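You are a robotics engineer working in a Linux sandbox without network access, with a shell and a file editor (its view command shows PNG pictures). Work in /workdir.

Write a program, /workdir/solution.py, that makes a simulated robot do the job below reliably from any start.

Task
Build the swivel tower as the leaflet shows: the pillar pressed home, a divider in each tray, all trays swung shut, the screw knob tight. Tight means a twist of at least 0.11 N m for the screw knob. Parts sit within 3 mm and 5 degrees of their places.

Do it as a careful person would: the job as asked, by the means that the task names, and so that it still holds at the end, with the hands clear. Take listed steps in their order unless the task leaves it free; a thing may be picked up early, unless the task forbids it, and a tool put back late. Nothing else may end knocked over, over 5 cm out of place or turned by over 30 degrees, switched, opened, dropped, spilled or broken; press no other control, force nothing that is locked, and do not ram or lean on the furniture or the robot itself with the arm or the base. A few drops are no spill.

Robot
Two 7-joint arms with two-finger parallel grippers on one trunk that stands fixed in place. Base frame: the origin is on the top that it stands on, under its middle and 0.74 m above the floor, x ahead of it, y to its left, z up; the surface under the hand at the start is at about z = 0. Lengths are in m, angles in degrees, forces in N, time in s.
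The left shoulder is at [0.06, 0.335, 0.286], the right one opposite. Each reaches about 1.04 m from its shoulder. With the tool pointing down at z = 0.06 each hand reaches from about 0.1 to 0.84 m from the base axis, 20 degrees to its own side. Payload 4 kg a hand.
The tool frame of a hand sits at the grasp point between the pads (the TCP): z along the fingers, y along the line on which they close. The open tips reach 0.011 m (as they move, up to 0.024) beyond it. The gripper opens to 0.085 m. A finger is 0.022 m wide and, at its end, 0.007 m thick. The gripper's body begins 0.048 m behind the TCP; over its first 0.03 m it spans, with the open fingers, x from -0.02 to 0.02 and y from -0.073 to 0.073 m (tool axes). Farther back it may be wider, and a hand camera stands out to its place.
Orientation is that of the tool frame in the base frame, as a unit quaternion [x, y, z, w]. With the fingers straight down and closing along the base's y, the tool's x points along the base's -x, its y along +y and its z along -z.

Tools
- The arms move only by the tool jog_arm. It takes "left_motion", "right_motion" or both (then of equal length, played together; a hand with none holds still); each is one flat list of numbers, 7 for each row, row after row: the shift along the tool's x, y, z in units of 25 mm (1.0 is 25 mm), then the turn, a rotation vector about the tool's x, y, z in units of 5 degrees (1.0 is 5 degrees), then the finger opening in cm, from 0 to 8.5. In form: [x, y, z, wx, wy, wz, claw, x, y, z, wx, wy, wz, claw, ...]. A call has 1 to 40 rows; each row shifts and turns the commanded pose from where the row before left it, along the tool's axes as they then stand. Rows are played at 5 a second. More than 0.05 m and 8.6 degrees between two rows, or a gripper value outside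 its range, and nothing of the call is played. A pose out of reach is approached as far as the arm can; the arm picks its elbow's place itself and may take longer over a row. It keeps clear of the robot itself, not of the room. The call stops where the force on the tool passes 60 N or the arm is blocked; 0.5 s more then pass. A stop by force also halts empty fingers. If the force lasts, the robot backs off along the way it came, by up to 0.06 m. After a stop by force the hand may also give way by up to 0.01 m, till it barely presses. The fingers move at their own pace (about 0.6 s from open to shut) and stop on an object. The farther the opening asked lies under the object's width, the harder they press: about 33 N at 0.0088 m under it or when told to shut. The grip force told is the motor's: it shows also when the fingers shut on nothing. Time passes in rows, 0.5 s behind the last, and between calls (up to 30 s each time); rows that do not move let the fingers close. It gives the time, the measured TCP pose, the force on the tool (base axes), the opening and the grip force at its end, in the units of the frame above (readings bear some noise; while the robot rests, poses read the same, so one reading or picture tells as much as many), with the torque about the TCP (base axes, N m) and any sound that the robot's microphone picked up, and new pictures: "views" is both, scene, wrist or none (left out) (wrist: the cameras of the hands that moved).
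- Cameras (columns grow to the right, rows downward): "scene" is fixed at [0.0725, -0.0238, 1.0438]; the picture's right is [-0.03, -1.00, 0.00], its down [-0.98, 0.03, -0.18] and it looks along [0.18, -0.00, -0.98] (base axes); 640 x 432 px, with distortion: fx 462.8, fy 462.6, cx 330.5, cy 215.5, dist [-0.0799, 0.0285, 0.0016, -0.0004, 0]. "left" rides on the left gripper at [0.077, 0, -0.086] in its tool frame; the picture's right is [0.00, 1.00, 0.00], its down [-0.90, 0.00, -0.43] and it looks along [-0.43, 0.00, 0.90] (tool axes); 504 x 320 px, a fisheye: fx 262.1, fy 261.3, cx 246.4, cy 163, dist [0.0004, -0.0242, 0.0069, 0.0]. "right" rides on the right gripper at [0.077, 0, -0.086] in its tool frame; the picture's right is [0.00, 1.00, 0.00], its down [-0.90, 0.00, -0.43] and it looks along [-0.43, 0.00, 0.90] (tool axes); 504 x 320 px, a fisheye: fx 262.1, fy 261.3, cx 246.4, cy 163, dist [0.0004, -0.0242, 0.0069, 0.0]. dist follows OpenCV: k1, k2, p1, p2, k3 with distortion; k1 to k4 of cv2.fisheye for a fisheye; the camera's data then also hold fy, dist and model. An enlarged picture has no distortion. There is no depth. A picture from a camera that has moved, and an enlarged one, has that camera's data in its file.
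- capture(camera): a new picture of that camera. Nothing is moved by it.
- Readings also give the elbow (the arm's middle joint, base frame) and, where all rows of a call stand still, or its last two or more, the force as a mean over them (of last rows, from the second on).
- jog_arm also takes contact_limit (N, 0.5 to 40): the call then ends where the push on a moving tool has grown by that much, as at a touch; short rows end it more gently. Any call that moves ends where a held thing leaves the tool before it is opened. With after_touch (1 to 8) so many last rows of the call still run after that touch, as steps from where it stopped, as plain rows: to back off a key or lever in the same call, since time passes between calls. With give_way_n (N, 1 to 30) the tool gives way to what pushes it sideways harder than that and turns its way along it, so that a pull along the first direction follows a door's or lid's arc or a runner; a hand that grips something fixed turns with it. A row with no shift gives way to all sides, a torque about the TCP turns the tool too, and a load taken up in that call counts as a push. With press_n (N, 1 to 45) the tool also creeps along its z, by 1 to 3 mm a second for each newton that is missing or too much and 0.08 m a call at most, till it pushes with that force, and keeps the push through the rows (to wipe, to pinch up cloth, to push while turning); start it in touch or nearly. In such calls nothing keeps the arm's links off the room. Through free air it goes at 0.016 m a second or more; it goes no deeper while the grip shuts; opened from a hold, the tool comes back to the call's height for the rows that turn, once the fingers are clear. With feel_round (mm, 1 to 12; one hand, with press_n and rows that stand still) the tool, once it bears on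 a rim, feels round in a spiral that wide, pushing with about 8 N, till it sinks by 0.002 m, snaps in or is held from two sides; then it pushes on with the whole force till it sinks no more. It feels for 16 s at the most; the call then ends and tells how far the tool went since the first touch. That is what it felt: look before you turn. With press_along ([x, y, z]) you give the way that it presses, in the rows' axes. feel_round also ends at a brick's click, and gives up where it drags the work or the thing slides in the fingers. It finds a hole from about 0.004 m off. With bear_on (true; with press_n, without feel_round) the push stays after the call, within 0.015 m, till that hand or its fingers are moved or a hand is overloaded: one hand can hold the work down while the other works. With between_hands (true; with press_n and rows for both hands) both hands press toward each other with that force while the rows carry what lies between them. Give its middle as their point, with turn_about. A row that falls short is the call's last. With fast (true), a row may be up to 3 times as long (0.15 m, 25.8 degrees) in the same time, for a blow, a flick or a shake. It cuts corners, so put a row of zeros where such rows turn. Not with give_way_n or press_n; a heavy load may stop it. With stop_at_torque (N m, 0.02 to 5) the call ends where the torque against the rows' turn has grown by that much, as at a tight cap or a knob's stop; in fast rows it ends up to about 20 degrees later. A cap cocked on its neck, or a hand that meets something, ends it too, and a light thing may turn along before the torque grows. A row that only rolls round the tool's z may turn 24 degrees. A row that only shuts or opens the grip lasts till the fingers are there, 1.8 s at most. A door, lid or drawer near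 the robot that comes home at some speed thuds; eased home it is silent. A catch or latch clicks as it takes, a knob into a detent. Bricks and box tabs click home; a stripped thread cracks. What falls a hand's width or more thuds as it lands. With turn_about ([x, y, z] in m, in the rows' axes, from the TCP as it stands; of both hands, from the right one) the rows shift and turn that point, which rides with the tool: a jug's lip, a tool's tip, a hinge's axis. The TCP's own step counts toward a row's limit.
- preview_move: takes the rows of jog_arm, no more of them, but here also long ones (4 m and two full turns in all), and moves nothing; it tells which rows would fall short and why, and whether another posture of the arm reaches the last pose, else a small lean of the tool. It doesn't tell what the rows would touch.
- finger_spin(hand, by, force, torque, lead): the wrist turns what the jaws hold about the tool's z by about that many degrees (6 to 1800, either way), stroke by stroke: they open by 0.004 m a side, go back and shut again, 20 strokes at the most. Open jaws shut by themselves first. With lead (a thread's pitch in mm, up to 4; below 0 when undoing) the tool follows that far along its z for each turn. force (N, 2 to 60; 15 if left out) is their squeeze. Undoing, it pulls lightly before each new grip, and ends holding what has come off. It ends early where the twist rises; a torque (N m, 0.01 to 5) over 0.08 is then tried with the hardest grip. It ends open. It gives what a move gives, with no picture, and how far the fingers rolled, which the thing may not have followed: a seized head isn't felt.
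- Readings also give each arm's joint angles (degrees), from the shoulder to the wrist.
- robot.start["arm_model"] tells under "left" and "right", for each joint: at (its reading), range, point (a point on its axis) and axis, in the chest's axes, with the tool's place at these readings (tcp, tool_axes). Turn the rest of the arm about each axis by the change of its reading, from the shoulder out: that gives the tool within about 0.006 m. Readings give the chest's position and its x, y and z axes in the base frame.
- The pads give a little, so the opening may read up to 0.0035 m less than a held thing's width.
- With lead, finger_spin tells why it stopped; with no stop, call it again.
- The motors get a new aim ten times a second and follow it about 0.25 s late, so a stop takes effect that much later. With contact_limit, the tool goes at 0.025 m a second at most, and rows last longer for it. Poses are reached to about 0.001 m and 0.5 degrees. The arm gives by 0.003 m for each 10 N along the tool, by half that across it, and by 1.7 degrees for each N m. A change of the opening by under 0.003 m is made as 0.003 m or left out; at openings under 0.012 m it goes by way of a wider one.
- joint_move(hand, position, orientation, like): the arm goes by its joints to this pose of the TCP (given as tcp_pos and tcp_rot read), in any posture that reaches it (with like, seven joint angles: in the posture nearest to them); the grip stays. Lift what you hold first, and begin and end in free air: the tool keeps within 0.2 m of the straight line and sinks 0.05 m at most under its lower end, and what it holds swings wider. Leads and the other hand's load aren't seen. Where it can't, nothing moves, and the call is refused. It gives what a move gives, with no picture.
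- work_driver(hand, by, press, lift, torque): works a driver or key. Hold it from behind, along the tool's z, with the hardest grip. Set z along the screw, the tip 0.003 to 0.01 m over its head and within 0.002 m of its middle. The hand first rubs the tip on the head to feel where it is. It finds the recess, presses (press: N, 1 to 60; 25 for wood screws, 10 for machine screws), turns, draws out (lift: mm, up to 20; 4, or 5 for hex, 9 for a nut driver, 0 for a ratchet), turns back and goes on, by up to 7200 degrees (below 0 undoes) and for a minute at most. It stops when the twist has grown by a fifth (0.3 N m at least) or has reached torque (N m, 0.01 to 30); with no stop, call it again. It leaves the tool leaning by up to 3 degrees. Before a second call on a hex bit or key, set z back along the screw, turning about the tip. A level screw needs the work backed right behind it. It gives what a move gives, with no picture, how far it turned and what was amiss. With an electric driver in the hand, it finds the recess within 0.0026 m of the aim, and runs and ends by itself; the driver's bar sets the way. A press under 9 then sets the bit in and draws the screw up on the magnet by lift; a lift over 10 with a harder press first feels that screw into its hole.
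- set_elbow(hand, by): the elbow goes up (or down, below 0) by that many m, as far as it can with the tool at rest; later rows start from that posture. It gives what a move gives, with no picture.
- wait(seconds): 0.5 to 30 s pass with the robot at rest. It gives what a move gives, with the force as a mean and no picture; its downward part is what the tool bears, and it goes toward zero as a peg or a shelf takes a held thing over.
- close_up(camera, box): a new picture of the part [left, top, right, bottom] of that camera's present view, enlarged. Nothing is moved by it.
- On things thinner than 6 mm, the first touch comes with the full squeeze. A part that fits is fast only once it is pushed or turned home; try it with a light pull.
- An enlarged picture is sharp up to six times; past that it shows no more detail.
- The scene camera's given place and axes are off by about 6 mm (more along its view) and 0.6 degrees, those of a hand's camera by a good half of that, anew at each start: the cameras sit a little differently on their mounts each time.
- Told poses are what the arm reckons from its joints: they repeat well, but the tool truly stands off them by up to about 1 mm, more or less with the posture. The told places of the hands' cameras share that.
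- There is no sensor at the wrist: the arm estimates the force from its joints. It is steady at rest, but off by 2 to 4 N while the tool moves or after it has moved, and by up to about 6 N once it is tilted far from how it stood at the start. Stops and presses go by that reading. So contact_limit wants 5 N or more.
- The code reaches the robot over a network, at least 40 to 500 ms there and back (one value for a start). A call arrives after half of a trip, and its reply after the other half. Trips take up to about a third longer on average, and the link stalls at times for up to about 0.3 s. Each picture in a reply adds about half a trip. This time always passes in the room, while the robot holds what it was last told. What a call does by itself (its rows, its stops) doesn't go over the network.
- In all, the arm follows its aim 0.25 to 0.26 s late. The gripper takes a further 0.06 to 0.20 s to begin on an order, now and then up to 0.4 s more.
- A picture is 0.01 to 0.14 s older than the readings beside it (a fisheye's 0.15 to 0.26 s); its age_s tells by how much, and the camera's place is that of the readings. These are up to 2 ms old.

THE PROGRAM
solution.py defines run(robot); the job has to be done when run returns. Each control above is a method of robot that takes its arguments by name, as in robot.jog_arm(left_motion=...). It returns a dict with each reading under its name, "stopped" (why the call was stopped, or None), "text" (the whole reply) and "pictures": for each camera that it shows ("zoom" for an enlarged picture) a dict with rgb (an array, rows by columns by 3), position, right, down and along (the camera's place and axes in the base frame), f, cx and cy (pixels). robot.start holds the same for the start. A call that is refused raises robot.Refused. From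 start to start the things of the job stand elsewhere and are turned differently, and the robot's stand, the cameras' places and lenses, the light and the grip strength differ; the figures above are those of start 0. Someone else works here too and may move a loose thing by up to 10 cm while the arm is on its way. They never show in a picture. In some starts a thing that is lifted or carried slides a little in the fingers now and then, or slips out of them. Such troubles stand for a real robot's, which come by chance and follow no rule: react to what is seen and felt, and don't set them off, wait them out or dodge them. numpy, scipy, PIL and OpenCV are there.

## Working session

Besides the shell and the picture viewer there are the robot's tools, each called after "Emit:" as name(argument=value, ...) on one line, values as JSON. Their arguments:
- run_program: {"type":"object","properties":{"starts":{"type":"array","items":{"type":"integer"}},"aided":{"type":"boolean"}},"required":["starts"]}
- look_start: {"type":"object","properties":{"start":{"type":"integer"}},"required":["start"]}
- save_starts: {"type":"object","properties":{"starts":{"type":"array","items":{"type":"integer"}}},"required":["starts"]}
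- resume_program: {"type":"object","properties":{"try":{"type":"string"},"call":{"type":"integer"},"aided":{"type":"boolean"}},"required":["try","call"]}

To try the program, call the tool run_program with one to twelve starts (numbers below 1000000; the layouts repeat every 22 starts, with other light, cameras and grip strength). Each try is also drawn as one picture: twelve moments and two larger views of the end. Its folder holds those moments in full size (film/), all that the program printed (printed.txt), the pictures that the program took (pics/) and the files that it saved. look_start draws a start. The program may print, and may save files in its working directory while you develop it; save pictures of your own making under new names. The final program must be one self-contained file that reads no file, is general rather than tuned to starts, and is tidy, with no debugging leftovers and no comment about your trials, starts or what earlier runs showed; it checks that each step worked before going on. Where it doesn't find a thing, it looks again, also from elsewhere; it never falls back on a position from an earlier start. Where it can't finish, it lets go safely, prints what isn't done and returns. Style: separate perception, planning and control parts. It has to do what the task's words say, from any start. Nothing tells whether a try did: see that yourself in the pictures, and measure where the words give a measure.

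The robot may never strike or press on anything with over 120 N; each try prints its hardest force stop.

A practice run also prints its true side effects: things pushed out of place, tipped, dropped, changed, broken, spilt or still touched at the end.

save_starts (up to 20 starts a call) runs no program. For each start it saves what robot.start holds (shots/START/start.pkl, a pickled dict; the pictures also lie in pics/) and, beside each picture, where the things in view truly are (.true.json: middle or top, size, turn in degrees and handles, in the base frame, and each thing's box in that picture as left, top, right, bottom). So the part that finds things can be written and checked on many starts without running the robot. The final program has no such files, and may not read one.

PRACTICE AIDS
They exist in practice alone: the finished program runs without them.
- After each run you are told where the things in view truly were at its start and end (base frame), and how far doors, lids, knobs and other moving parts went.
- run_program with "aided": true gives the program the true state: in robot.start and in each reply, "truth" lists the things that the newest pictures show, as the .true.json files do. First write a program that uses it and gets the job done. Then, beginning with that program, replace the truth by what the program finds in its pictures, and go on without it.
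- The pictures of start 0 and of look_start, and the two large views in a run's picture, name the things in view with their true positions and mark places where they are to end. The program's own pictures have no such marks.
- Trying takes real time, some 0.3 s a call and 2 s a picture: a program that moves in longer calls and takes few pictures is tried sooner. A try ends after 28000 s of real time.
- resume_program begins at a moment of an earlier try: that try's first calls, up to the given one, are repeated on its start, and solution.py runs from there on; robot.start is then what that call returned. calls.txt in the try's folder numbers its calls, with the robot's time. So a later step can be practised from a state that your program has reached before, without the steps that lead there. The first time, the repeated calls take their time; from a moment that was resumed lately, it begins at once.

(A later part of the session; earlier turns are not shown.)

View /workdir/dev/v.png

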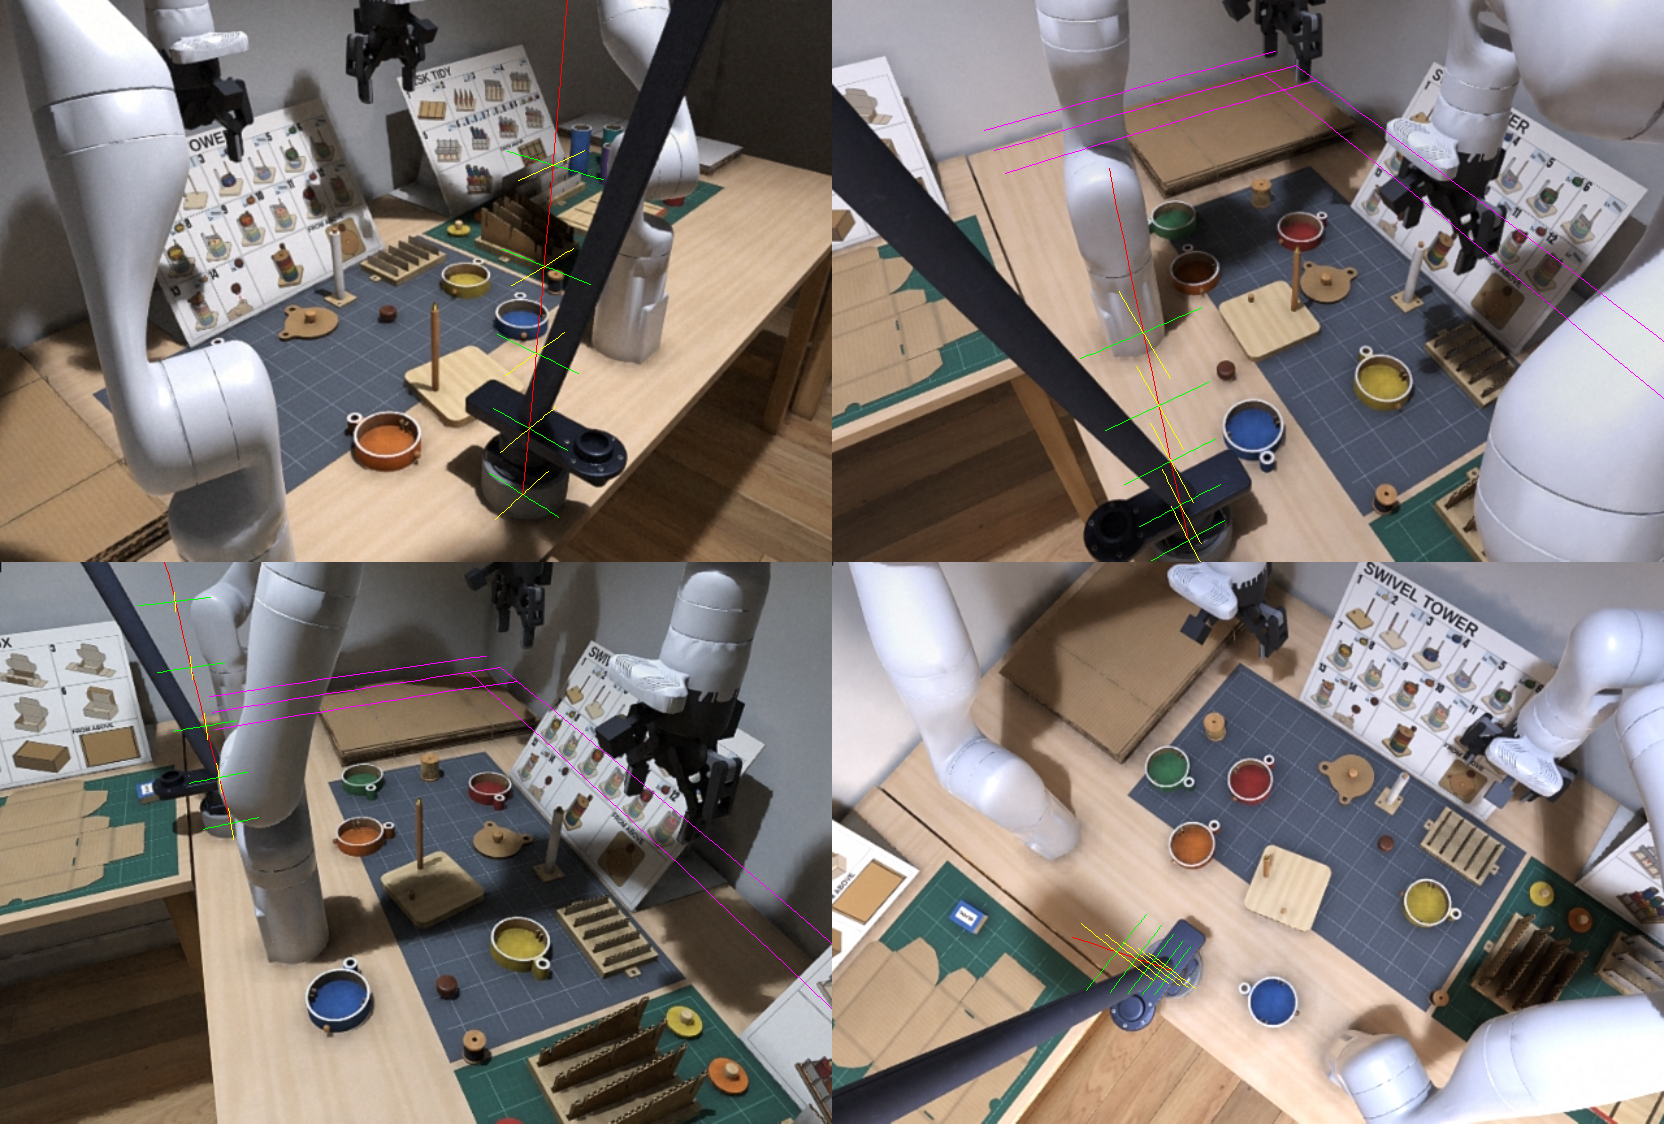

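```bash
cd /workdir; ls; ls dev runs; cat dev/lib1.py; cat dev/kin.py
```

```text
dev
pics
runs
shots
solution.py
start0
dev:
kin.py
lib0.py
lib1.py
m0.png
m12.png
m18.png
m6.png
mont.py
rect.py
show.py
v.png
v1.png

runs:
002_start0
003_start0
004_start0
005_start0
006_start0
007_start0
import numpy as np, json, pickle
from scipy.spatial.transform import Rotation as Rot
from PIL import Image
np.set_printoptions(precision=4,suppress=True,linewidth=200)
def T(x=0,y=0,z=0):
    M=np.eye(4); M[:3,3]=x,y,z; return M
def R_(ax,d):
    M=np.eye(4); M[:3,:3]=Rot.from_euler(ax,d,degrees=True).as_matrix(); return M
def Rz(d): return R_('z',d)
def Ry(d): return R_('y',d)
def Rx(d): return R_('x',d)
DOWN=Ry(180)
inv=np.linalg.inv
class Arm:
    def __init__(s,robot,h):
        s.r=robot; s.h=h; s.claw=8.5; s.read(robot.start); s.aim=s.pose.copy(); s.n=0
        s.sh=np.array([0.06,0.335 if h=='left' else -0.335])
    def read(s,r):
        s.last=r; h=s.h
        s.pose=T(*r[h+'_tcp_pos']); s.pose[:3,:3]=Rot.from_quat(r[h+'_tcp_rot']).as_matrix()
        s.f=np.array(r[h+'_wrist_force']); s.gap=r[h+'_finger_gap']; s.q=r[h+'_joint angles']
    def note(s,tag):
        r=s.last
        extra=[l for l in r['text'].split('\n') if not l.startswith(('left_','right_','chest','clock','left joints','right joints'))]
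        print(f"{r['clock']:.1f} {tag}: p={s.pose[:3,3]} f={s.f} t={r[s.h+'_ft_torque']} gap={s.gap} g={r[s.h+'_grasp_force']} q7={s.q[6]}",*extra)
    def sync(s):
        e=s.aim[:3,3]-s.pose[:3,3]; s.aim[:3,3]=s.pose[:3,3]+np.clip(e,-0.0007,0.0007)
        w=Rot.from_matrix(s.aim[:3,:3]@s.pose[:3,:3].T).as_rotvec()
        s.aim[:3,:3]=Rot.from_rotvec(np.clip(w,-0.005,0.005)).as_matrix()@s.pose[:3,:3]
    def rows(s,poses,tag='',**kw):
        rows=[];c=s.aim
        for P in poses:
            D=inv(c)@P; rows.append(list(D[:3,3]/0.025)+list(np.degrees(Rot.from_matrix(D[:3,:3]).as_rotvec())/5)+[s.claw]); c=P
        for i in range(0,len(rows),40):
            r=s.r.jog_arm(**{s.h+'_motion':[float(x) for q in rows[i:i+40] for x in q]},**kw); s.read(r)
            if r['stopped']: break
        s.aim=c.copy()
        s.sync()
        if tag or r['stopped'] or 'out of reach' in r['text']: s.note(tag)
        return r
    def seg(s,A,B,step=0.048,dq=0,rstep=8.3):
        za,zb=A[:3,2],B[:3,2]; ax=np.cross(za,zb); n=np.linalg.norm(ax)
        sw=ax/n*np.arctan2(n,za@zb) if n>1e-9 else np.zeros(3)
        M=(Rot.from_rotvec(sw).as_matrix()@A[:3,:3]).T@B[:3,:3]
        roll=np.degrees(np.arctan2(M[1,0],M[0,0]))+dq
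        k=int(max(1,np.ceil(np.linalg.norm(B[:3,3]-A[:3,3])/step),np.ceil(np.hypot(roll,np.degrees(np.linalg.norm(sw)))/rstep)))
        out=[]
        for i in range(1,k+1):
            t=i/k; P=np.eye(4); P[:3,:3]=Rot.from_rotvec(sw*t).as_matrix()@A[:3,:3]; P=P@Rz(roll*t); P[:3,3]=A[:3,3]+(B[:3,3]-A[:3,3])*t; out.append(P)
        return out,roll
    def go(s,B,tag='',step=0.048,claw=None,rstep=8.3,**kw):
        if claw is not None: s.claw=claw
        return s.rows(s.seg(s.aim,B,step,rstep=rstep)[0],tag,**kw)
    def travel(s,B,z,tag='',claw=None):
        if claw is not None: s.claw=claw
        A=s.aim; A1=A.copy(); A1[2,3]=max(z,A[2,3]); B1=B.copy(); B1[2,3]=max(z,B[2,3])
        az=lambda P:np.degrees(np.arctan2(*((P[:3,3]-0.31*P[:3,2])[:2]-s.sh)[::-1]))
        _,roll=s.seg(A1,B1)
        q=s.q[6]*(1 if s.h=='left' else -1)+roll+az(B1)-az(A1)
        dq=-360 if q>180 else 360 if q<-180 else 0
        return s.rows(s.seg(A,A1)[0]+s.seg(A1,B1,dq=dq)[0]+s.seg(B1,B)[0],tag)
    def grip(s,claw,tag=''):
        s.claw=claw; return s.rows([s.aim],tag)
    def shot(s,name,pt=None,size=0.15):
        C=s.pose@np.array([0.077,0,-0.086,1]); Rm=s.pose[:3,:3]
        if pt is None: box=[92,0,412,320]
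        else:
            d=Rm.T@(np.array(pt)[:3]-C[:3]); x=d[1]; y=d@[-0.903,0,-0.43]; z=d@[-0.43,0,0.903]
            rr=np.hypot(x,y); th=np.arctan2(rr,z); u=246+262*th*x/rr; v=163+262*th*y/rr; w=262*size/2/np.linalg.norm(d)
            box=[max(0,u-w),max(0,v-w),min(504,u+w),min(320,v+w)]
        z=s.r.close_up(camera=s.h,box=[int(b) for b in box]); p=z['pictures']['zoom']; p['tool']=s.pose.copy(); p['truth']=z.get('truth'); p['gap']=s.gap
        Image.fromarray(p['rgb']).save(name+'.png'); pickle.dump(p,open(name+'.pkl','wb'))
        return p
def find(truth,name): return [t for t in truth if t['name']==name]
def frame(t,off=(0,0)):
    return T(t['centre'][0],t['centre'][1],0)@Rz(t['yaw'])@T(*off)
import numpy as np,pickle
from scipy.spatial.transform import Rotation as Rot
class Chain:
    def __init__(s,m,chest=(0,0,0.2858)):
        s.q0=np.radians(m['at']); s.P=np.array(m['point'])+chest; s.A=np.array(m['axis']); s.A/=np.linalg.norm(s.A,axis=1)[:,None]
        s.M=np.eye(4); s.M[:3,:3]=Rot.from_matrix(np.array(m['tool_axes']).T).as_matrix(); s.M[:3,3]=np.array(m['tcp'])+chest; s.lim=np.radians(m['range'])
    def fk(s,q):
        G=np.eye(4); P=[];A=[]
        for i in range(7):
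            P.append(G[:3,:3]@s.P[i]+G[:3,3]); A.append(G[:3,:3]@s.A[i])
            E=np.eye(4); E[:3,:3]=Rot.from_rotvec(s.A[i]*(q[i]-s.q0[i])).as_matrix(); E[:3,3]=s.P[i]-E[:3,:3]@s.P[i]; G=G@E
        G=G@s.M; P=np.array(P);A=np.array(A)
        return G,np.vstack([np.cross(A,G[:3,3]-P).T,A.T]),P
    def step(s,q,B,W=np.ones(7)):
        for i in range(5):
            G,J,_=s.fk(q); e=np.r_[B[:3,3]-G[:3,3],Rot.from_matrix(B[:3,:3]@G[:3,:3].T).as_rotvec()]
            Jw=J*W
            q=q+W*(Jw.T@np.linalg.solve(Jw@Jw.T+1e-6*np.eye(6),e))
        return q
def swivel(S,E,W):
    n=(W-S)/np.linalg.norm(W-S); up=np.array([0,0,1.])-n[2]*n; up/=np.linalg.norm(up); left=np.cross(up,n)
    return np.degrees(np.arctan2((E-S)@left,(E-S)@up))
```

```bash
cd /workdir; cat solution.py; cat dev/rect.py; cat dev/show.py; cat dev/mont.py; cat shots/0/pics/*scene*.true.json | head -c 5000
```

```text
import numpy as np, json, pickle
from scipy.spatial.transform import Rotation as Rot
from PIL import Image
np.set_printoptions(precision=4,suppress=True,linewidth=200)
def T(x=0,y=0,z=0):
    M=np.eye(4); M[:3,3]=x,y,z; return M
def R_(ax,d):
    M=np.eye(4); M[:3,:3]=Rot.from_euler(ax,d,degrees=True).as_matrix(); return M
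def Rz(d): return R_('z',d)
def Ry(d): return R_('y',d)
def Rx(d): return R_('x',d)
DOWN=Ry(180)
inv=np.linalg.inv
class Arm:
    def __init__(s,robot,h):
        s.r=robot; s.h=h; s.claw=8.5; s.read(robot.start); s.aim=s.pose.copy(); s.n=0
        s.sh=np.array([0.06,0.335 if h=='left' else -0.335])
    def read(s,r):
        s.last=r; h=s.h
        s.pose=T(*r[h+'_tcp_pos']); s.pose[:3,:3]=Rot.from_quat(r[h+'_tcp_rot']).as_matrix()
        s.f=np.array(r[h+'_wrist_force']); s.gap=r[h+'_finger_gap']; s.q=r[h+'_joint angles']
    def note(s,tag):
        r=s.last
        extra=[l for l in r['text'].split('\n') if not l.startswith(('left_','right_','chest','clock','left joints','right joints'))]
        print(f"{r['clock']:.1f} {tag}: p={s.pose[:3,3]} f={s.f} t={r[s.h+'_ft_torque']} gap={s.gap} g={r[s.h+'_grasp_force']} q7={s.q[6]}",*extra)
    def sync(s):
        e=s.aim[:3,3]-s.pose[:3,3]; s.aim[:3,3]=s.pose[:3,3]+np.clip(e,-0.0007,0.0007)
        w=Rot.from_matrix(s.aim[:3,:3]@s.pose[:3,:3].T).as_rotvec()
        s.aim[:3,:3]=Rot.from_rotvec(np.clip(w,-0.005,0.005)).as_matrix()@s.pose[:3,:3]
    def rows(s,poses,tag='',**kw):
        rows=[];c=s.aim
        for P in poses:
            D=inv(c)@P; rows.append(list(D[:3,3]/0.025)+list(np.degrees(Rot.from_matrix(D[:3,:3]).as_rotvec())/5)+[s.claw]); c=P
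        for i in range(0,len(rows),40):
            r=s.r.jog_arm(**{s.h+'_motion':[float(x) for q in rows[i:i+40] for x in q]},**kw); s.read(r)
            if r['stopped']: break
        s.aim=c.copy()
        s.sync()
        if tag or r['stopped'] or 'out of reach' in r['text']: s.note(tag)
        return r
    def seg(s,A,B,step=0.048,dq=0,rstep=8.3):
        za,zb=A[:3,2],B[:3,2]; ax=np.cross(za,zb); n=np.linalg.norm(ax)
        sw=ax/n*np.arctan2(n,za@zb) if n>1e-9 else np.zeros(3)
        M=(Rot.from_rotvec(sw).as_matrix()@A[:3,:3]).T@B[:3,:3]
        roll=np.degrees(np.arctan2(M[1,0],M[0,0]))+dq
        k=int(max(1,np.ceil(np.linalg.norm(B[:3,3]-A[:3,3])/step),np.ceil(np.hypot(roll,np.degrees(np.linalg.norm(sw)))/rstep)))
        out=[]
        for i in range(1,k+1):
            t=i/k; P=np.eye(4); P[:3,:3]=Rot.from_rotvec(sw*t).as_matrix()@A[:3,:3]; P=P@Rz(roll*t); P[:3,3]=A[:3,3]+(B[:3,3]-A[:3,3])*t; out.append(P)
        return out,roll
    def go(s,B,tag='',step=0.048,claw=None,rstep=8.3,**kw):
        if claw is not None: s.claw=claw
        return s.rows(s.seg(s.aim,B,step,rstep=rstep)[0],tag,**kw)
    def travel(s,B,z,tag='',claw=None):
        if claw is not None: s.claw=claw
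        A=s.aim; A1=A.copy(); A1[2,3]=max(z,A[2,3]); B1=B.copy(); B1[2,3]=max(z,B[2,3])
        az=lambda P:np.degrees(np.arctan2(*((P[:3,3]-0.31*P[:3,2])[:2]-s.sh)[::-1]))
        _,roll=s.seg(A1,B1)
        q=s.q[6]*(1 if s.h=='left' else -1)+roll+az(B1)-az(A1)
        dq=-360 if q>180 else 360 if q<-180 else 0
        return s.rows(s.seg(A,A1)[0]+s.seg(A1,B1,dq=dq)[0]+s.seg(B1,B)[0],tag)
    def grip(s,claw,tag=''):
        s.claw=claw; return s.rows([s.aim],tag)
    def shot(s,name,pt=None,size=0.15):
        C=s.pose@np.array([0.077,0,-0.086,1]); Rm=s.pose[:3,:3]
        if pt is None: box=[92,0,412,320]
        else:
            d=Rm.T@(np.array(pt)[:3]-C[:3]); x=d[1]; y=d@[-0.903,0,-0.43]; z=d@[-0.43,0,0.903]
            rr=np.hypot(x,y); th=np.arctan2(rr,z); u=246+262*th*x/rr; v=163+262*th*y/rr; w=262*size/2/np.linalg.norm(d)
            box=[max(0,u-w),max(0,v-w),min(504,u+w),min(320,v+w)]
        z=s.r.close_up(camera=s.h,box=[int(b) for b in box]); p=z['pictures']['zoom']; p['tool']=s.pose.copy(); p['truth']=z.get('truth'); p['gap']=s.gap
        Image.fromarray(p['rgb']).save(name+'.png'); pickle.dump(p,open(name+'.pkl','wb'))
        return p
def find(truth,name): return [t for t in truth if t['name']==name]
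def frame(t,off=(0,0)):
    return T(t['centre'][0],t['centre'][1],0)@Rz(t['yaw'])@T(*off)
def run(robot):
    tr=robot.start['truth']
    a=Arm(robot,'right'); l=Arm(robot,'left')
    park={'left':T(0.33,0.38,0.4)@Rz(90)@DOWN,'right':T(0.3,-0.42,0.4)@Rz(-90)@DOWN}
    l.travel(park['left'],0.3)
    F=frame(find(tr,'tower foot')[0],(0.0065,-0.0085))
    peg=F@T(-0.0495,0,0); rod=F@T(0,0.052,0)
    P=frame(find(tr,'white pillar')[0])
    G=T(*P[:3,3])@Rz(-40)@T(0,0,0.118)@DOWN
    a.travel(T(0,0,0.06)@G,0.22,claw=4); a.shot('p_pre',P[:3,3]+[0,0,0.07],0.17)
    a.go(G); a.grip(0,'grip'); a.shot('p_grip',P[:3,3]+[0,0,0.02],0.08)
    a.go(T(0,0,0.03)@G,'lift',step=0.01); a.shot('p_lift',P[:3,3]+[0,0,0.03],0.08)
    H=T(*peg[:3,3])@Rz(-40)@T(0,0,0.114+0.015)@DOWN
    a.travel(T(0,0,0.025)@H,0.3,'over'); a.shot('p_over',peg[:3,3]+[0,0,0.03],0.06)
    a.go(T(0,0,-0.004)@H,'touch',step=0.003,contact_limit=6); a.shot('p_touch',peg[:3,3]+[0,0,0.02],0.06)
    a.rows([a.aim]*10,'press10',press_n=10)
    a.rows([a.aim]*10,'press20',press_n=20)
    a.rows([a.aim]*10,'press30',press_n=30); a.shot('p_press',peg[:3,3]+[0,0,0.02],0.06)
    a.grip(4,'open'); a.go(T(0,0,0.08)@a.aim,'up')
    for k,(c,h) in enumerate([('blue',a),('green',l),('yellow',a),('orange',l),('red',l)]):
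        z0=0.015+0.024*k
        if h is l: a.travel(park['right'],0.3)
        B=frame(find(tr,c+' round tray')[0],(0,-0.0065))
        g=Rz(-135)@T(0,0.0394,0.024+0.0237-0.014)@DOWN
        if c=='green': g=Rz(-135)@T(0,0.0394,0.010)@Ry(18)@T(0,0,0.0237)@DOWN
        h.travel(T(0,0,0.05)@B@g,0.22,claw=2.0); h.shot(f't{k}_pre',B[:3,3],0.15)
        h.go(B@g,'down',step=0.005,contact_limit=6); h.grip(0,'grip')
        S=rod@Rz(5)@T(0,-0.052,0)
        h.travel(T(0,0,0.18)@S@g,0.23,'over'); h.shot(f't{k}_over',S[:3,3]+[0,0,0.19],0.15)
        h.go(T(0,0,z0-0.005)@S@g,'lower',step=0.005,contact_limit=7)
        z=h.pose[2,3]-g[2,3]; print('z',z,z0)
        h.go(T(0,0,z+0.001)@F@g,'shut',step=0.002,rstep=2)
        h.grip(1.4,'open'); h.go(T(0,0,0.03)@h.aim,step=0.015);h.shot(f't{k}_off',F[:3,3]+[0,0,z0+0.02],0.14)
        if h is l: l.travel(park['left'],0.3)
        D=frame(find(tr,'white divider')[k])@T(0,0,0.008)
        g=T(0.010,0,0.012)@Ry(17)@T(0,0,0.0237)@DOWN
        a.travel(T(0,0,0.04)@D@g,0.22,claw=1.4)
        a.go(D@g,'down',step=0.004,contact_limit=6); a.grip(0,'grip')
        a.travel(T(0,0,z0+0.03)@F@g,0.22,'over'); a.shot(f'd{k}_over',F[:3,3]+[0,0,z0+0.024],0.11)
        a.go(T(0,0,z0)@F@g,'insert',step=0.002,contact_limit=6); print('z',a.pose[2,3]-g[2,3]-z0)
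        a.grip(1.2,'open'); a.go(T(0,0,0.04)@a.aim,step=0.015);a.shot(f'd{k}_off',F[:3,3]+[0,0,z0+0.02],0.14)
    Ld=frame(find(tr,'tower lid')[0],(0.0095,-0.011))
    g=Rz(-45)@T(0,0,0.009+0.0237)@DOWN
    a.travel(T(0,0,0.05)@Ld@g,0.22,claw=3.5); a.shot('l_pre',Ld[:3,3],0.15)
    a.go(Ld@g,'down',step=0.005,contact_limit=6); a.grip(0,'grip')
    a.travel(T(0,0,0.165)@F@g,0.22,'over'); a.shot('l_over',F[:3,3]+[0,0,0.16],0.15)
    a.go(T(0,0,0.13)@F@g,'lower',step=0.003,contact_limit=7); print('z',a.pose[2,3]-g[2,3]); a.shot('l_low',F[:3,3]+[0,0,0.14],0.15)
    a.grip(3.5,'open'); a.go(T(0,0,0.04)@a.aim,step=0.015);a.shot('l_off',F[:3,3]+[0,0,0.14],0.15)
    K=T(*find(tr,'screw knob')[0]['centre'][:2],0)@Rz(-90)
    g=T(0,0,0.007+0.0237)@DOWN
    a.travel(T(0,0,0.05)@K@g,0.22,claw=4.5); a.shot('k_pre',K[:3,3],0.08)
    a.go(K@g,'down',step=0.005,contact_limit=6); a.grip(0,'grip')
    K=T(*rod[:3,3])@Rz(-90)
    a.travel(T(0,0,0.165)@K@g,0.22,'over'); a.shot('k_over',K[:3,3]+[0,0,0.16],0.07)
    a.go(T(0,0,0.135)@K@g,'lower',step=0.002,contact_limit=6); print('z',a.pose[2,3]-g[2,3]); a.shot('k_low',K[:3,3]+[0,0,0.15],0.07)
    for i in range(3):
        r=robot.finger_spin(hand='right',by=900,lead=1.0,torque=0.15); a.read(r); a.note('spin'); a.shot(f'k_spin{i}')
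    a.aim=a.pose.copy(); a.claw=4.5; a.go(T(0,0,0.08)@a.aim)
    a.shot('end')
import pickle,sys,numpy as np,cv2
sys.path.insert(0,'/workdir/dev')
from mont import mont
from PIL import Image
def proj(p,X):
    d=X-np.array(p['position']); x=d@p['right']; y=d@p['down']; z=d@p['along']
    return np.stack([p['cx']+p['f']*x/z,p['cy']+p['f']*y/z],-1)
def rect(p,c,yaw,half,N=900,grid=0.005,vertical=False):
    u=np.linspace(-half,half,N); a=np.radians(yaw)
    ex=np.array([np.cos(a),np.sin(a),0]); ey=np.array([-np.sin(a),np.cos(a),0])
    if vertical: ey=np.array([0,0,1.])
    X=np.array(c)+u[None,:,None]*ex-u[:,None,None]*ey
    uv=proj(p,X).astype(np.float32)
    im=cv2.remap(p['rgb'],uv[...,0],uv[...,1],cv2.INTER_CUBIC)
    ov=im.copy()
    for k in range(-int(half/grid),int(half/grid)+1):
        q=int(round((k*grid+half)/(2*half)*(N-1)))
        col=(255,0,0) if k%2==0 else (0,255,0)
        cv2.line(ov,(q,0),(q,N),col,1); cv2.line(ov,(0,q),(N,q),col,1)
    im=cv2.addWeighted(im,0.75,ov,0.25,0)
    for k in range(-int(half/grid),int(half/grid)+1):
        q=int(round((k*grid+half)/(2*half)*(N-1)))
        if k%2==0: cv2.putText(im,f'{k*grid*1000:.0f}',(q-8,12),0,0.4,(255,255,0)); cv2.putText(im,f'{-k*grid*1000:.0f}',(0,q+4),0,0.4,(255,255,0))
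    return im
import sys; sys.path.insert(0,'/workdir/dev')
from mont import mont
from PIL import Image; import numpy as np,cv2
cols=int(sys.argv[1]); ims=[]
for f in sys.argv[2:]:
    im=np.array(Image.open(f).convert('RGB')).copy()
    cv2.putText(im,f.split('/')[-1][:-4],(5,18),0,0.6,(255,255,0),1)
    ims.append(im)
Image.fromarray(mont(ims,cols)).save('/workdir/dev/v.png')
import pickle, sys, numpy as np, cv2
from PIL import Image
def mont(ims, cols):
    h=max(i.shape[0] for i in ims); w=max(i.shape[1] for i in ims)
    rows=(len(ims)+cols-1)//cols
    o=np.zeros((rows*h,cols*w,3),np.uint8)
    for k,i in enumerate(ims):
        o[k//cols*h:k//cols*h+i.shape[0],k%cols*w:k%cols*w+i.shape[1]]=i
    return o
if __name__=='__main__':
    for g in range(0,20,6):
        ims=[]
        for s in range(g,min(g+6,20)):
            d=pickle.load(open(f'shots/{s}/start.pkl','rb'))
            im=d['pictures']['scene']['rgb'].copy()
            cv2.putText(im,str(s),(10,420),0,1,(255,0,0),2)
            ims.append(im)
        Image.fromarray(mont(ims,3)).save(f'dev/m{g}.png')
{"time_s": 0.0, "things": [{"name": "tower foot", "centre": [0.259, -0.058, 0.076], "size": [0.124, 0.126, 0.152], "yaw": 17.0, "tilt": 0, "foot_top_z": [0.0, 0.152], "box": [316, 183, 382, 248]}, {"name": "blue round tray", "centre": [0.276, -0.271, 0.012], "size": [0.082, 0.11, 0.024], "yaw": -22.0, "tilt": 0, "foot_top_z": [0.0, 0.024], "box": [419, 188, 466, 225]}, {"name": "white divider", "centre": [0.48, -0.233, 0.018], "size": [0.074, 0.003, 0.02], "yaw": 0.0, "tilt": 0, "foot_top_z": [0.008, 0.028], "box": [418, 104, 423, 136]}, {"name": "green round tray", "centre": [0.207, 0.213, 0.012], "size": [0.082, 0.11, 0.024], "yaw": -80.0, "tilt": 0, "foot_top_z": [0.0, 0.024], "box": [210, 216, 248, 265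]}, {"name": "white divider", "centre": [0.48, -0.259, 0.018], "size": [0.074, 0.003, 0.02], "yaw": 0.0, "tilt": 0, "foot_top_z": [0.008, 0.028], "box": [429, 113, 435, 136]}, {"name": "yellow round tray", "centre": [0.396, -0.148, 0.012], "size": [0.082, 0.11, 0.024], "yaw": -1.0, "tilt": 0, "foot_top_z": [0.0, 0.024], "box": [362, 137, 410, 174]}, {"name": "white divider", "centre": [0.48, -0.285, 0.018], "size": [0.074, 0.003, 0.02], "yaw": 0.0, "tilt": 0, "foot_top_z": [0.008, 0.028], "box": [441, 113, 446, 136]}, {"name": "orange round tray", "centre": [0.266, 0.096, 0.012], "size": [0.082, 0.11, 0.024], "yaw": -78.0, "tilt": 0, "foot_top_z": [0.0, 0.024], "box": [262, 189, 299, 237]}, {"name": "white divider", "centre": [0.48, -0.311, 0.018], "size": [0.074, 0.003, 0.02], "yaw": 0.0, "tilt": 0, "foot_top_z": [0.008, 0.028], "box": [451, 103, 457, 136]}, {"name": "red round tray", "centre": [0.449, 0.125, 0.012], "size": [0.082, 0.11, 0.024], "yaw": 102.0, "tilt": 0, "foot_top_z": [0.0, 0.024], "box": [249, 115, 286, 161]}, {"name": "white divider", "centre": [0.48, -0.337, 0.018], "size": [0.074, 0.003, 0.02], "yaw": 0.0, "tilt": 0, "foot_top_z": [0.008, 0.028], "box": [462, 102, 468, 136]}, {"name": "tower lid", "centre": [0.419, -0.006, 0.012], "size": [0.102, 0.107, 0.025], "yaw": -77.0, "tilt": 0, "foot_top_z": [0.0, 0.025], "box": [304, 127, 347, 170]}, {"name": "white pillar", "centre": [0.475, -0.13, 0.068], "size": [0.016, 0.016, 0.129], "yaw": -90.0, "tilt": 0, "foot_top_z": [0.004, 0.133], "box": [373, 100, 385, 128]}, {"name": "screw knob", "centre": [0.379, -0.297, 0.011], "size": [0.028, 0.028, 0.021], "yaw": 85.0, "tilt": 0, "foot_top_z": [0.0, 0.021], "box": [443, 155, 457, 168]}, {"name": "leaflet", "centre": [0.639, -0.09, 0.133], "size": [0.42, 0.193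, 0.265], "yaw": -90.0, "tilt": 0, "foot_top_z": [0.0, 0.265], "box": [255, -15, 446, 101]}, {"name": "jute twine reel", "centre": [0.395, 0.215, 0.022], "size": [0.038, 0.038, 0.044], "yaw": -90.0, "tilt": 0, "foot_top_z": [0.0, 0.044], "box": [218, 147, 239, 170]}]}
```

View /workdir/start0/pics/000_scene.png

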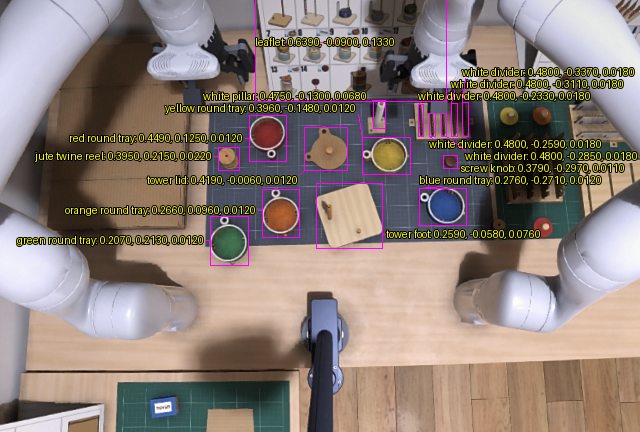

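```bash
cd /workdir; ls runs/007_start0 | head -80; cat runs/007_start0/printed.txt | cut -c1-260 | tail -50; cat runs/007_start0/calls.txt | head -20 | cut -c1-200
```

```text
calls.txt
d0_off.pkl
d0_off.png
d0_over.pkl
d0_over.png
d1_off.pkl
d1_off.png
d1_over.pkl
d1_over.png
d2_off.pkl
d2_off.png
d2_over.pkl
d2_over.png
d3_off.pkl
d3_off.png
d3_over.pkl
d3_over.png
d4_off.pkl
d4_off.png
d4_over.pkl
d4_over.png
film
film.png
k_pre.pkl
k_pre.png
l_low.pkl
l_low.png
l_off.pkl
l_off.png
l_over.pkl
l_over.png
l_pre.pkl
l_pre.png
p_grip.pkl
p_grip.png
p_lift.pkl
p_lift.png
p_over.pkl
p_over.png
p_pre.pkl
p_pre.png
p_press.pkl
p_press.png
p_touch.pkl
p_touch.png
pics
printed.txt
solution.py
t0_off.pkl
t0_off.png
t0_over.pkl
t0_over.png
t0_pre.pkl
t0_pre.png
t1_off.pkl
t1_off.png
t1_over.pkl
t1_over.png
t1_pre.pkl
t1_pre.png
t2_off.pkl
t2_off.png
t2_over.pkl
t2_over.png
t2_pre.pkl
t2_pre.png
t3_off.pkl
t3_off.png
t3_over.pkl
t3_over.png
t3_pre.pkl
t3_pre.png
t4_off.pkl
t4_off.png
t4_over.pkl
t4_over.png
t4_pre.pkl
t4_pre.png
193.6 open: p=[ 0.3035 -0.0822  0.1594] f=[ 0.  -0.7 -1. ] t=[0.29, -0.24, -0.3] gap=0.014 g=0.1 q7=-76.2
207.2 down: p=[ 0.4968 -0.3108  0.0409] f=[-1.6 -0.9  0.2] t=[0.08, 0.02, -0.09] gap=0.0148 g=0.0 q7=132.0
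208.5 grip: p=[ 0.4968 -0.3108  0.0411] f=[-1.6 -1.   0.3] t=[0.07, 0.01, -0.11] gap=0.0031 g=28.1 q7=132.0
211.8 over: p=[ 0.2833 -0.0585  0.1624] f=[ 1.6 -8.3 33.1] t=[0.37, 0.54, 0.1] gap=0.0036 g=29.0 q7=106.3
213.0 insert: p=[ 0.2831 -0.0585  0.1624] f=[-0.8 -2.9  6. ] t=[0.39, -0.05, -0.27] gap=0.0031 g=27.7 q7=106.1 stopped in row 1 (right hand): the force on the tool changed by as much as was asked; the commanded pose now lies on the row's line, as far along as 
z 0.040735577283676036
214.3 open: p=[ 0.2829 -0.0594  0.1614] f=[-1.2 -2.4  2.1] t=[0.38, -0.13, -0.24] gap=0.012 g=0.1 q7=105.9
228.3 down: p=[0.4765 0.1601 0.0323] f=[ 1.  -0.3  0.9] t=[0.06, -0.1, -0.27] gap=0.0199 g=0.1 q7=128.4
229.6 grip: p=[0.4765 0.1602 0.0325] f=[ 1.1 -0.1  0.8] t=[0.06, -0.08, -0.27] gap=0.0045 g=30.2 q7=128.4
233.6 over: p=[ 0.3084 -0.0784  0.2132] f=[0.  0.1 0.6] t=[0.29, -0.22, -0.06] gap=0.0045 g=29.3 q7=175.4
237.7 lower: p=[ 0.3084 -0.0775  0.1404] f=[-0.6  2.   0.6] t=[-0.05, -0.09, -0.21] gap=0.0045 g=29.5 q7=175.2
z 0.10669999999999999 0.111
239.4 shut: p=[ 0.3007 -0.0806  0.1413] f=[3.  1.4 0.2] t=[0.21, 0.09, -0.37] gap=0.0045 g=29.4 q7=175.4
240.6 open: p=[ 0.3007 -0.0807  0.1413] f=[ 1.6  1.2 -0.6] t=[0.09, 0.09, -0.31] gap=0.014 g=0.0 q7=175.4
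241.5 : p=[ 0.3007 -0.0807  0.1413] f=[ 1.6  1.  -0.4] t=[0.12, 0.1, -0.31] gap=0.014 g=0.0 q7=175.4 left hand out of reach, approached as far as the arm can: row 1 (row 1: joint 6, 7 at its end (1 is at the shoulder); short by 0.015 m and 0.0 degrees)
243.0 : p=[ 0.2978 -0.0795  0.1909] f=[-0.7 -0.8 -1.9] t=[0.23, -0.2, -0.19] gap=0.014 g=0.1 q7=175.3 left hand out of reach, approached as far as the arm can: row 2 (row 2: joint 6, 7 at its end (1 is at the shoulder); short by 0.03 m and 0.0 degrees)
249.6 down: p=[ 0.4965 -0.3374  0.0426] f=[-3.  -2.7  2.2] t=[0.44, -0.42, -0.15] gap=0.0148 g=0.1 q7=134.5
250.7 grip: p=[ 0.4975 -0.3373  0.043 ] f=[-2.6 -1.8  2.9] t=[0.27, -0.41, -0.08] gap=0.0031 g=28.4 q7=134.6
253.4 over: p=[ 0.3542 -0.1511  0.2196] f=[ 10.7 -15.9   4.8] t=[0.92, 0.57, -0.66] gap=0.0031 g=27.8 q7=117.0 right hand out of reach, approached as far as the arm can: row 10 (row 10: the arm would meet the other arm; short by 0.022 m and 1.0 degrees)
269.0 insert: p=[ 0.354  -0.1506  0.2199] f=[ 11.1 -16.8   5. ] t=[1.01, 0.57, -0.68] gap=0.0031 g=28.1 q7=116.9
z 0.07423557728367607
270.6 open: p=[ 0.3545 -0.1507  0.2191] f=[ 13.2 -16.8   4.2] t=[0.92, 0.52, -0.73] gap=0.0101 g=0.1 q7=117.3 heard: thud
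271.5 : p=[ 0.3543 -0.1508  0.2199] f=[ 13.6 -16.8   3. ] t=[0.94, 0.48, -0.81] gap=0.0101 g=0.1 q7=117.3 right hand out of reach, approached as far as the arm can: row 1 (row 1: the arm would meet the other arm; short by 0.012 m and 0.0 degrees)
273.4 : p=[ 0.3559 -0.1538  0.2187] f=[ 14.8 -20.4   0.8] t=[0.88, 0.6, -0.88] gap=0.0328 g=0.1 q7=117.0 right hand out of reach, approached as far as the arm can: row 2 (row 2: the arm would meet the other arm; short by 0.008 m and 8.0 degrees)
275.7 down: p=[ 0.3559 -0.1537  0.2187] f=[ 14.8 -20.4   0.9] t=[0.88, 0.61, -0.88] gap=0.0328 g=0.0 q7=117.0 right hand out of reach, approached as far as the arm can: row 1 (row 1: the arm would meet the other arm; short by 0.005 m and 3.0 degrees)
276.9 grip: p=[ 0.3547 -0.1471  0.2218] f=[ 9.6 -7.   3.1] t=[0.56, 0.22, -0.68] gap=0.0 g=26.6 q7=116.7
278.0 over: p=[ 0.3547 -0.1471  0.2217] f=[ 9.6 -6.9  3. ] t=[0.53, 0.23, -0.67] gap=0.0 g=26.6 q7=116.7 right hand out of reach, approached as far as the arm can: row 2 (row 2: the arm would meet the other arm; short by 0.02 m and 7.0 degrees)
284.2 lower: p=[ 0.3547 -0.1471  0.2217] f=[ 9.7 -7.   3. ] t=[0.55, 0.22, -0.71] gap=0.0 g=26.5 q7=116.7
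z 0.189
285.9 open: p=[ 0.356  -0.1528  0.2194] f=[ 13.5 -17.3   0.8] t=[0.77, 0.41, -0.61] gap=0.0328 g=0.0 q7=117.1
286.8 : p=[ 0.3559 -0.1527  0.2194] f=[ 13.5 -17.4   0.9] t=[0.79, 0.4, -0.63] gap=0.0328 g=0.0 q7=117.1 right hand out of reach, approached as far as the arm can: row 1 (row 1: the arm would meet the other arm; short by 0.013 m and 0.0 degrees)
295.1 down: p=[ 0.3793 -0.2958  0.0312] f=[-0.8 -0.8  1.6] t=[0.14, -0.13, -0.15] gap=0.0448 g=0.0 q7=29.1
297.1 grip: p=[ 0.3797 -0.2959  0.0312] f=[-0.7 -0.9  1.3] t=[0.17, -0.07, -0.14] gap=0.0277 g=32.4 q7=29.0
299.2 over: p=[ 0.3303 -0.1871  0.2193] f=[  5.5 -11.9   0.1] t=[1.39, 0.73, -0.7] gap=0.0277 g=33.2 q7=41.7 right hand out of reach, approached as far as the arm can: row 7 (row 7: the arm would meet the other arm; short by 0.01 m and 0.0 degrees)
Traceback (most recent call last):
  File "solution.py", line 130, in run
    a.travel(T(0,0,0.165)@K@g,0.22,'over'); a.shot('k_over',K[:3,3]+[0,0,0.16],0.07)
                                            ~~~~~~^^^^^^^^^^^^^^^^^^^^^^^^^^^^^^^^^^
  File "solution.py", line 71, in shot
    z=s.r.close_up(camera=s.h,box=[int(b) for b in box]); p=z['pictures']['zoom']; p['tool']=s.pose.copy(); p['truth']=z.get('truth'); p['gap']=s.gap
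Refused: -31 is not a number from 0 to 320
1 3.2 s jog_arm
2 5.7 s jog_arm
3 5.9 s close_up
4 7.3 s jog_arm
5 8.5 s jog_arm
6 8.7 s close_up
7 10.3 s jog_arm
8 10.5 s close_up
9 14.4 s jog_arm
10 14.6 s close_up
11 17.6 s jog_arm
12 17.7 s close_up
13 20.7 s jog_arm
14 23.4 s jog_arm
15 26.1 s jog_arm
16 26.2 s close_up
17 28.3 s jog_arm
18 29.4 s jog_arm
19 34.0 s jog_arm
20 34.1 s close_up
```

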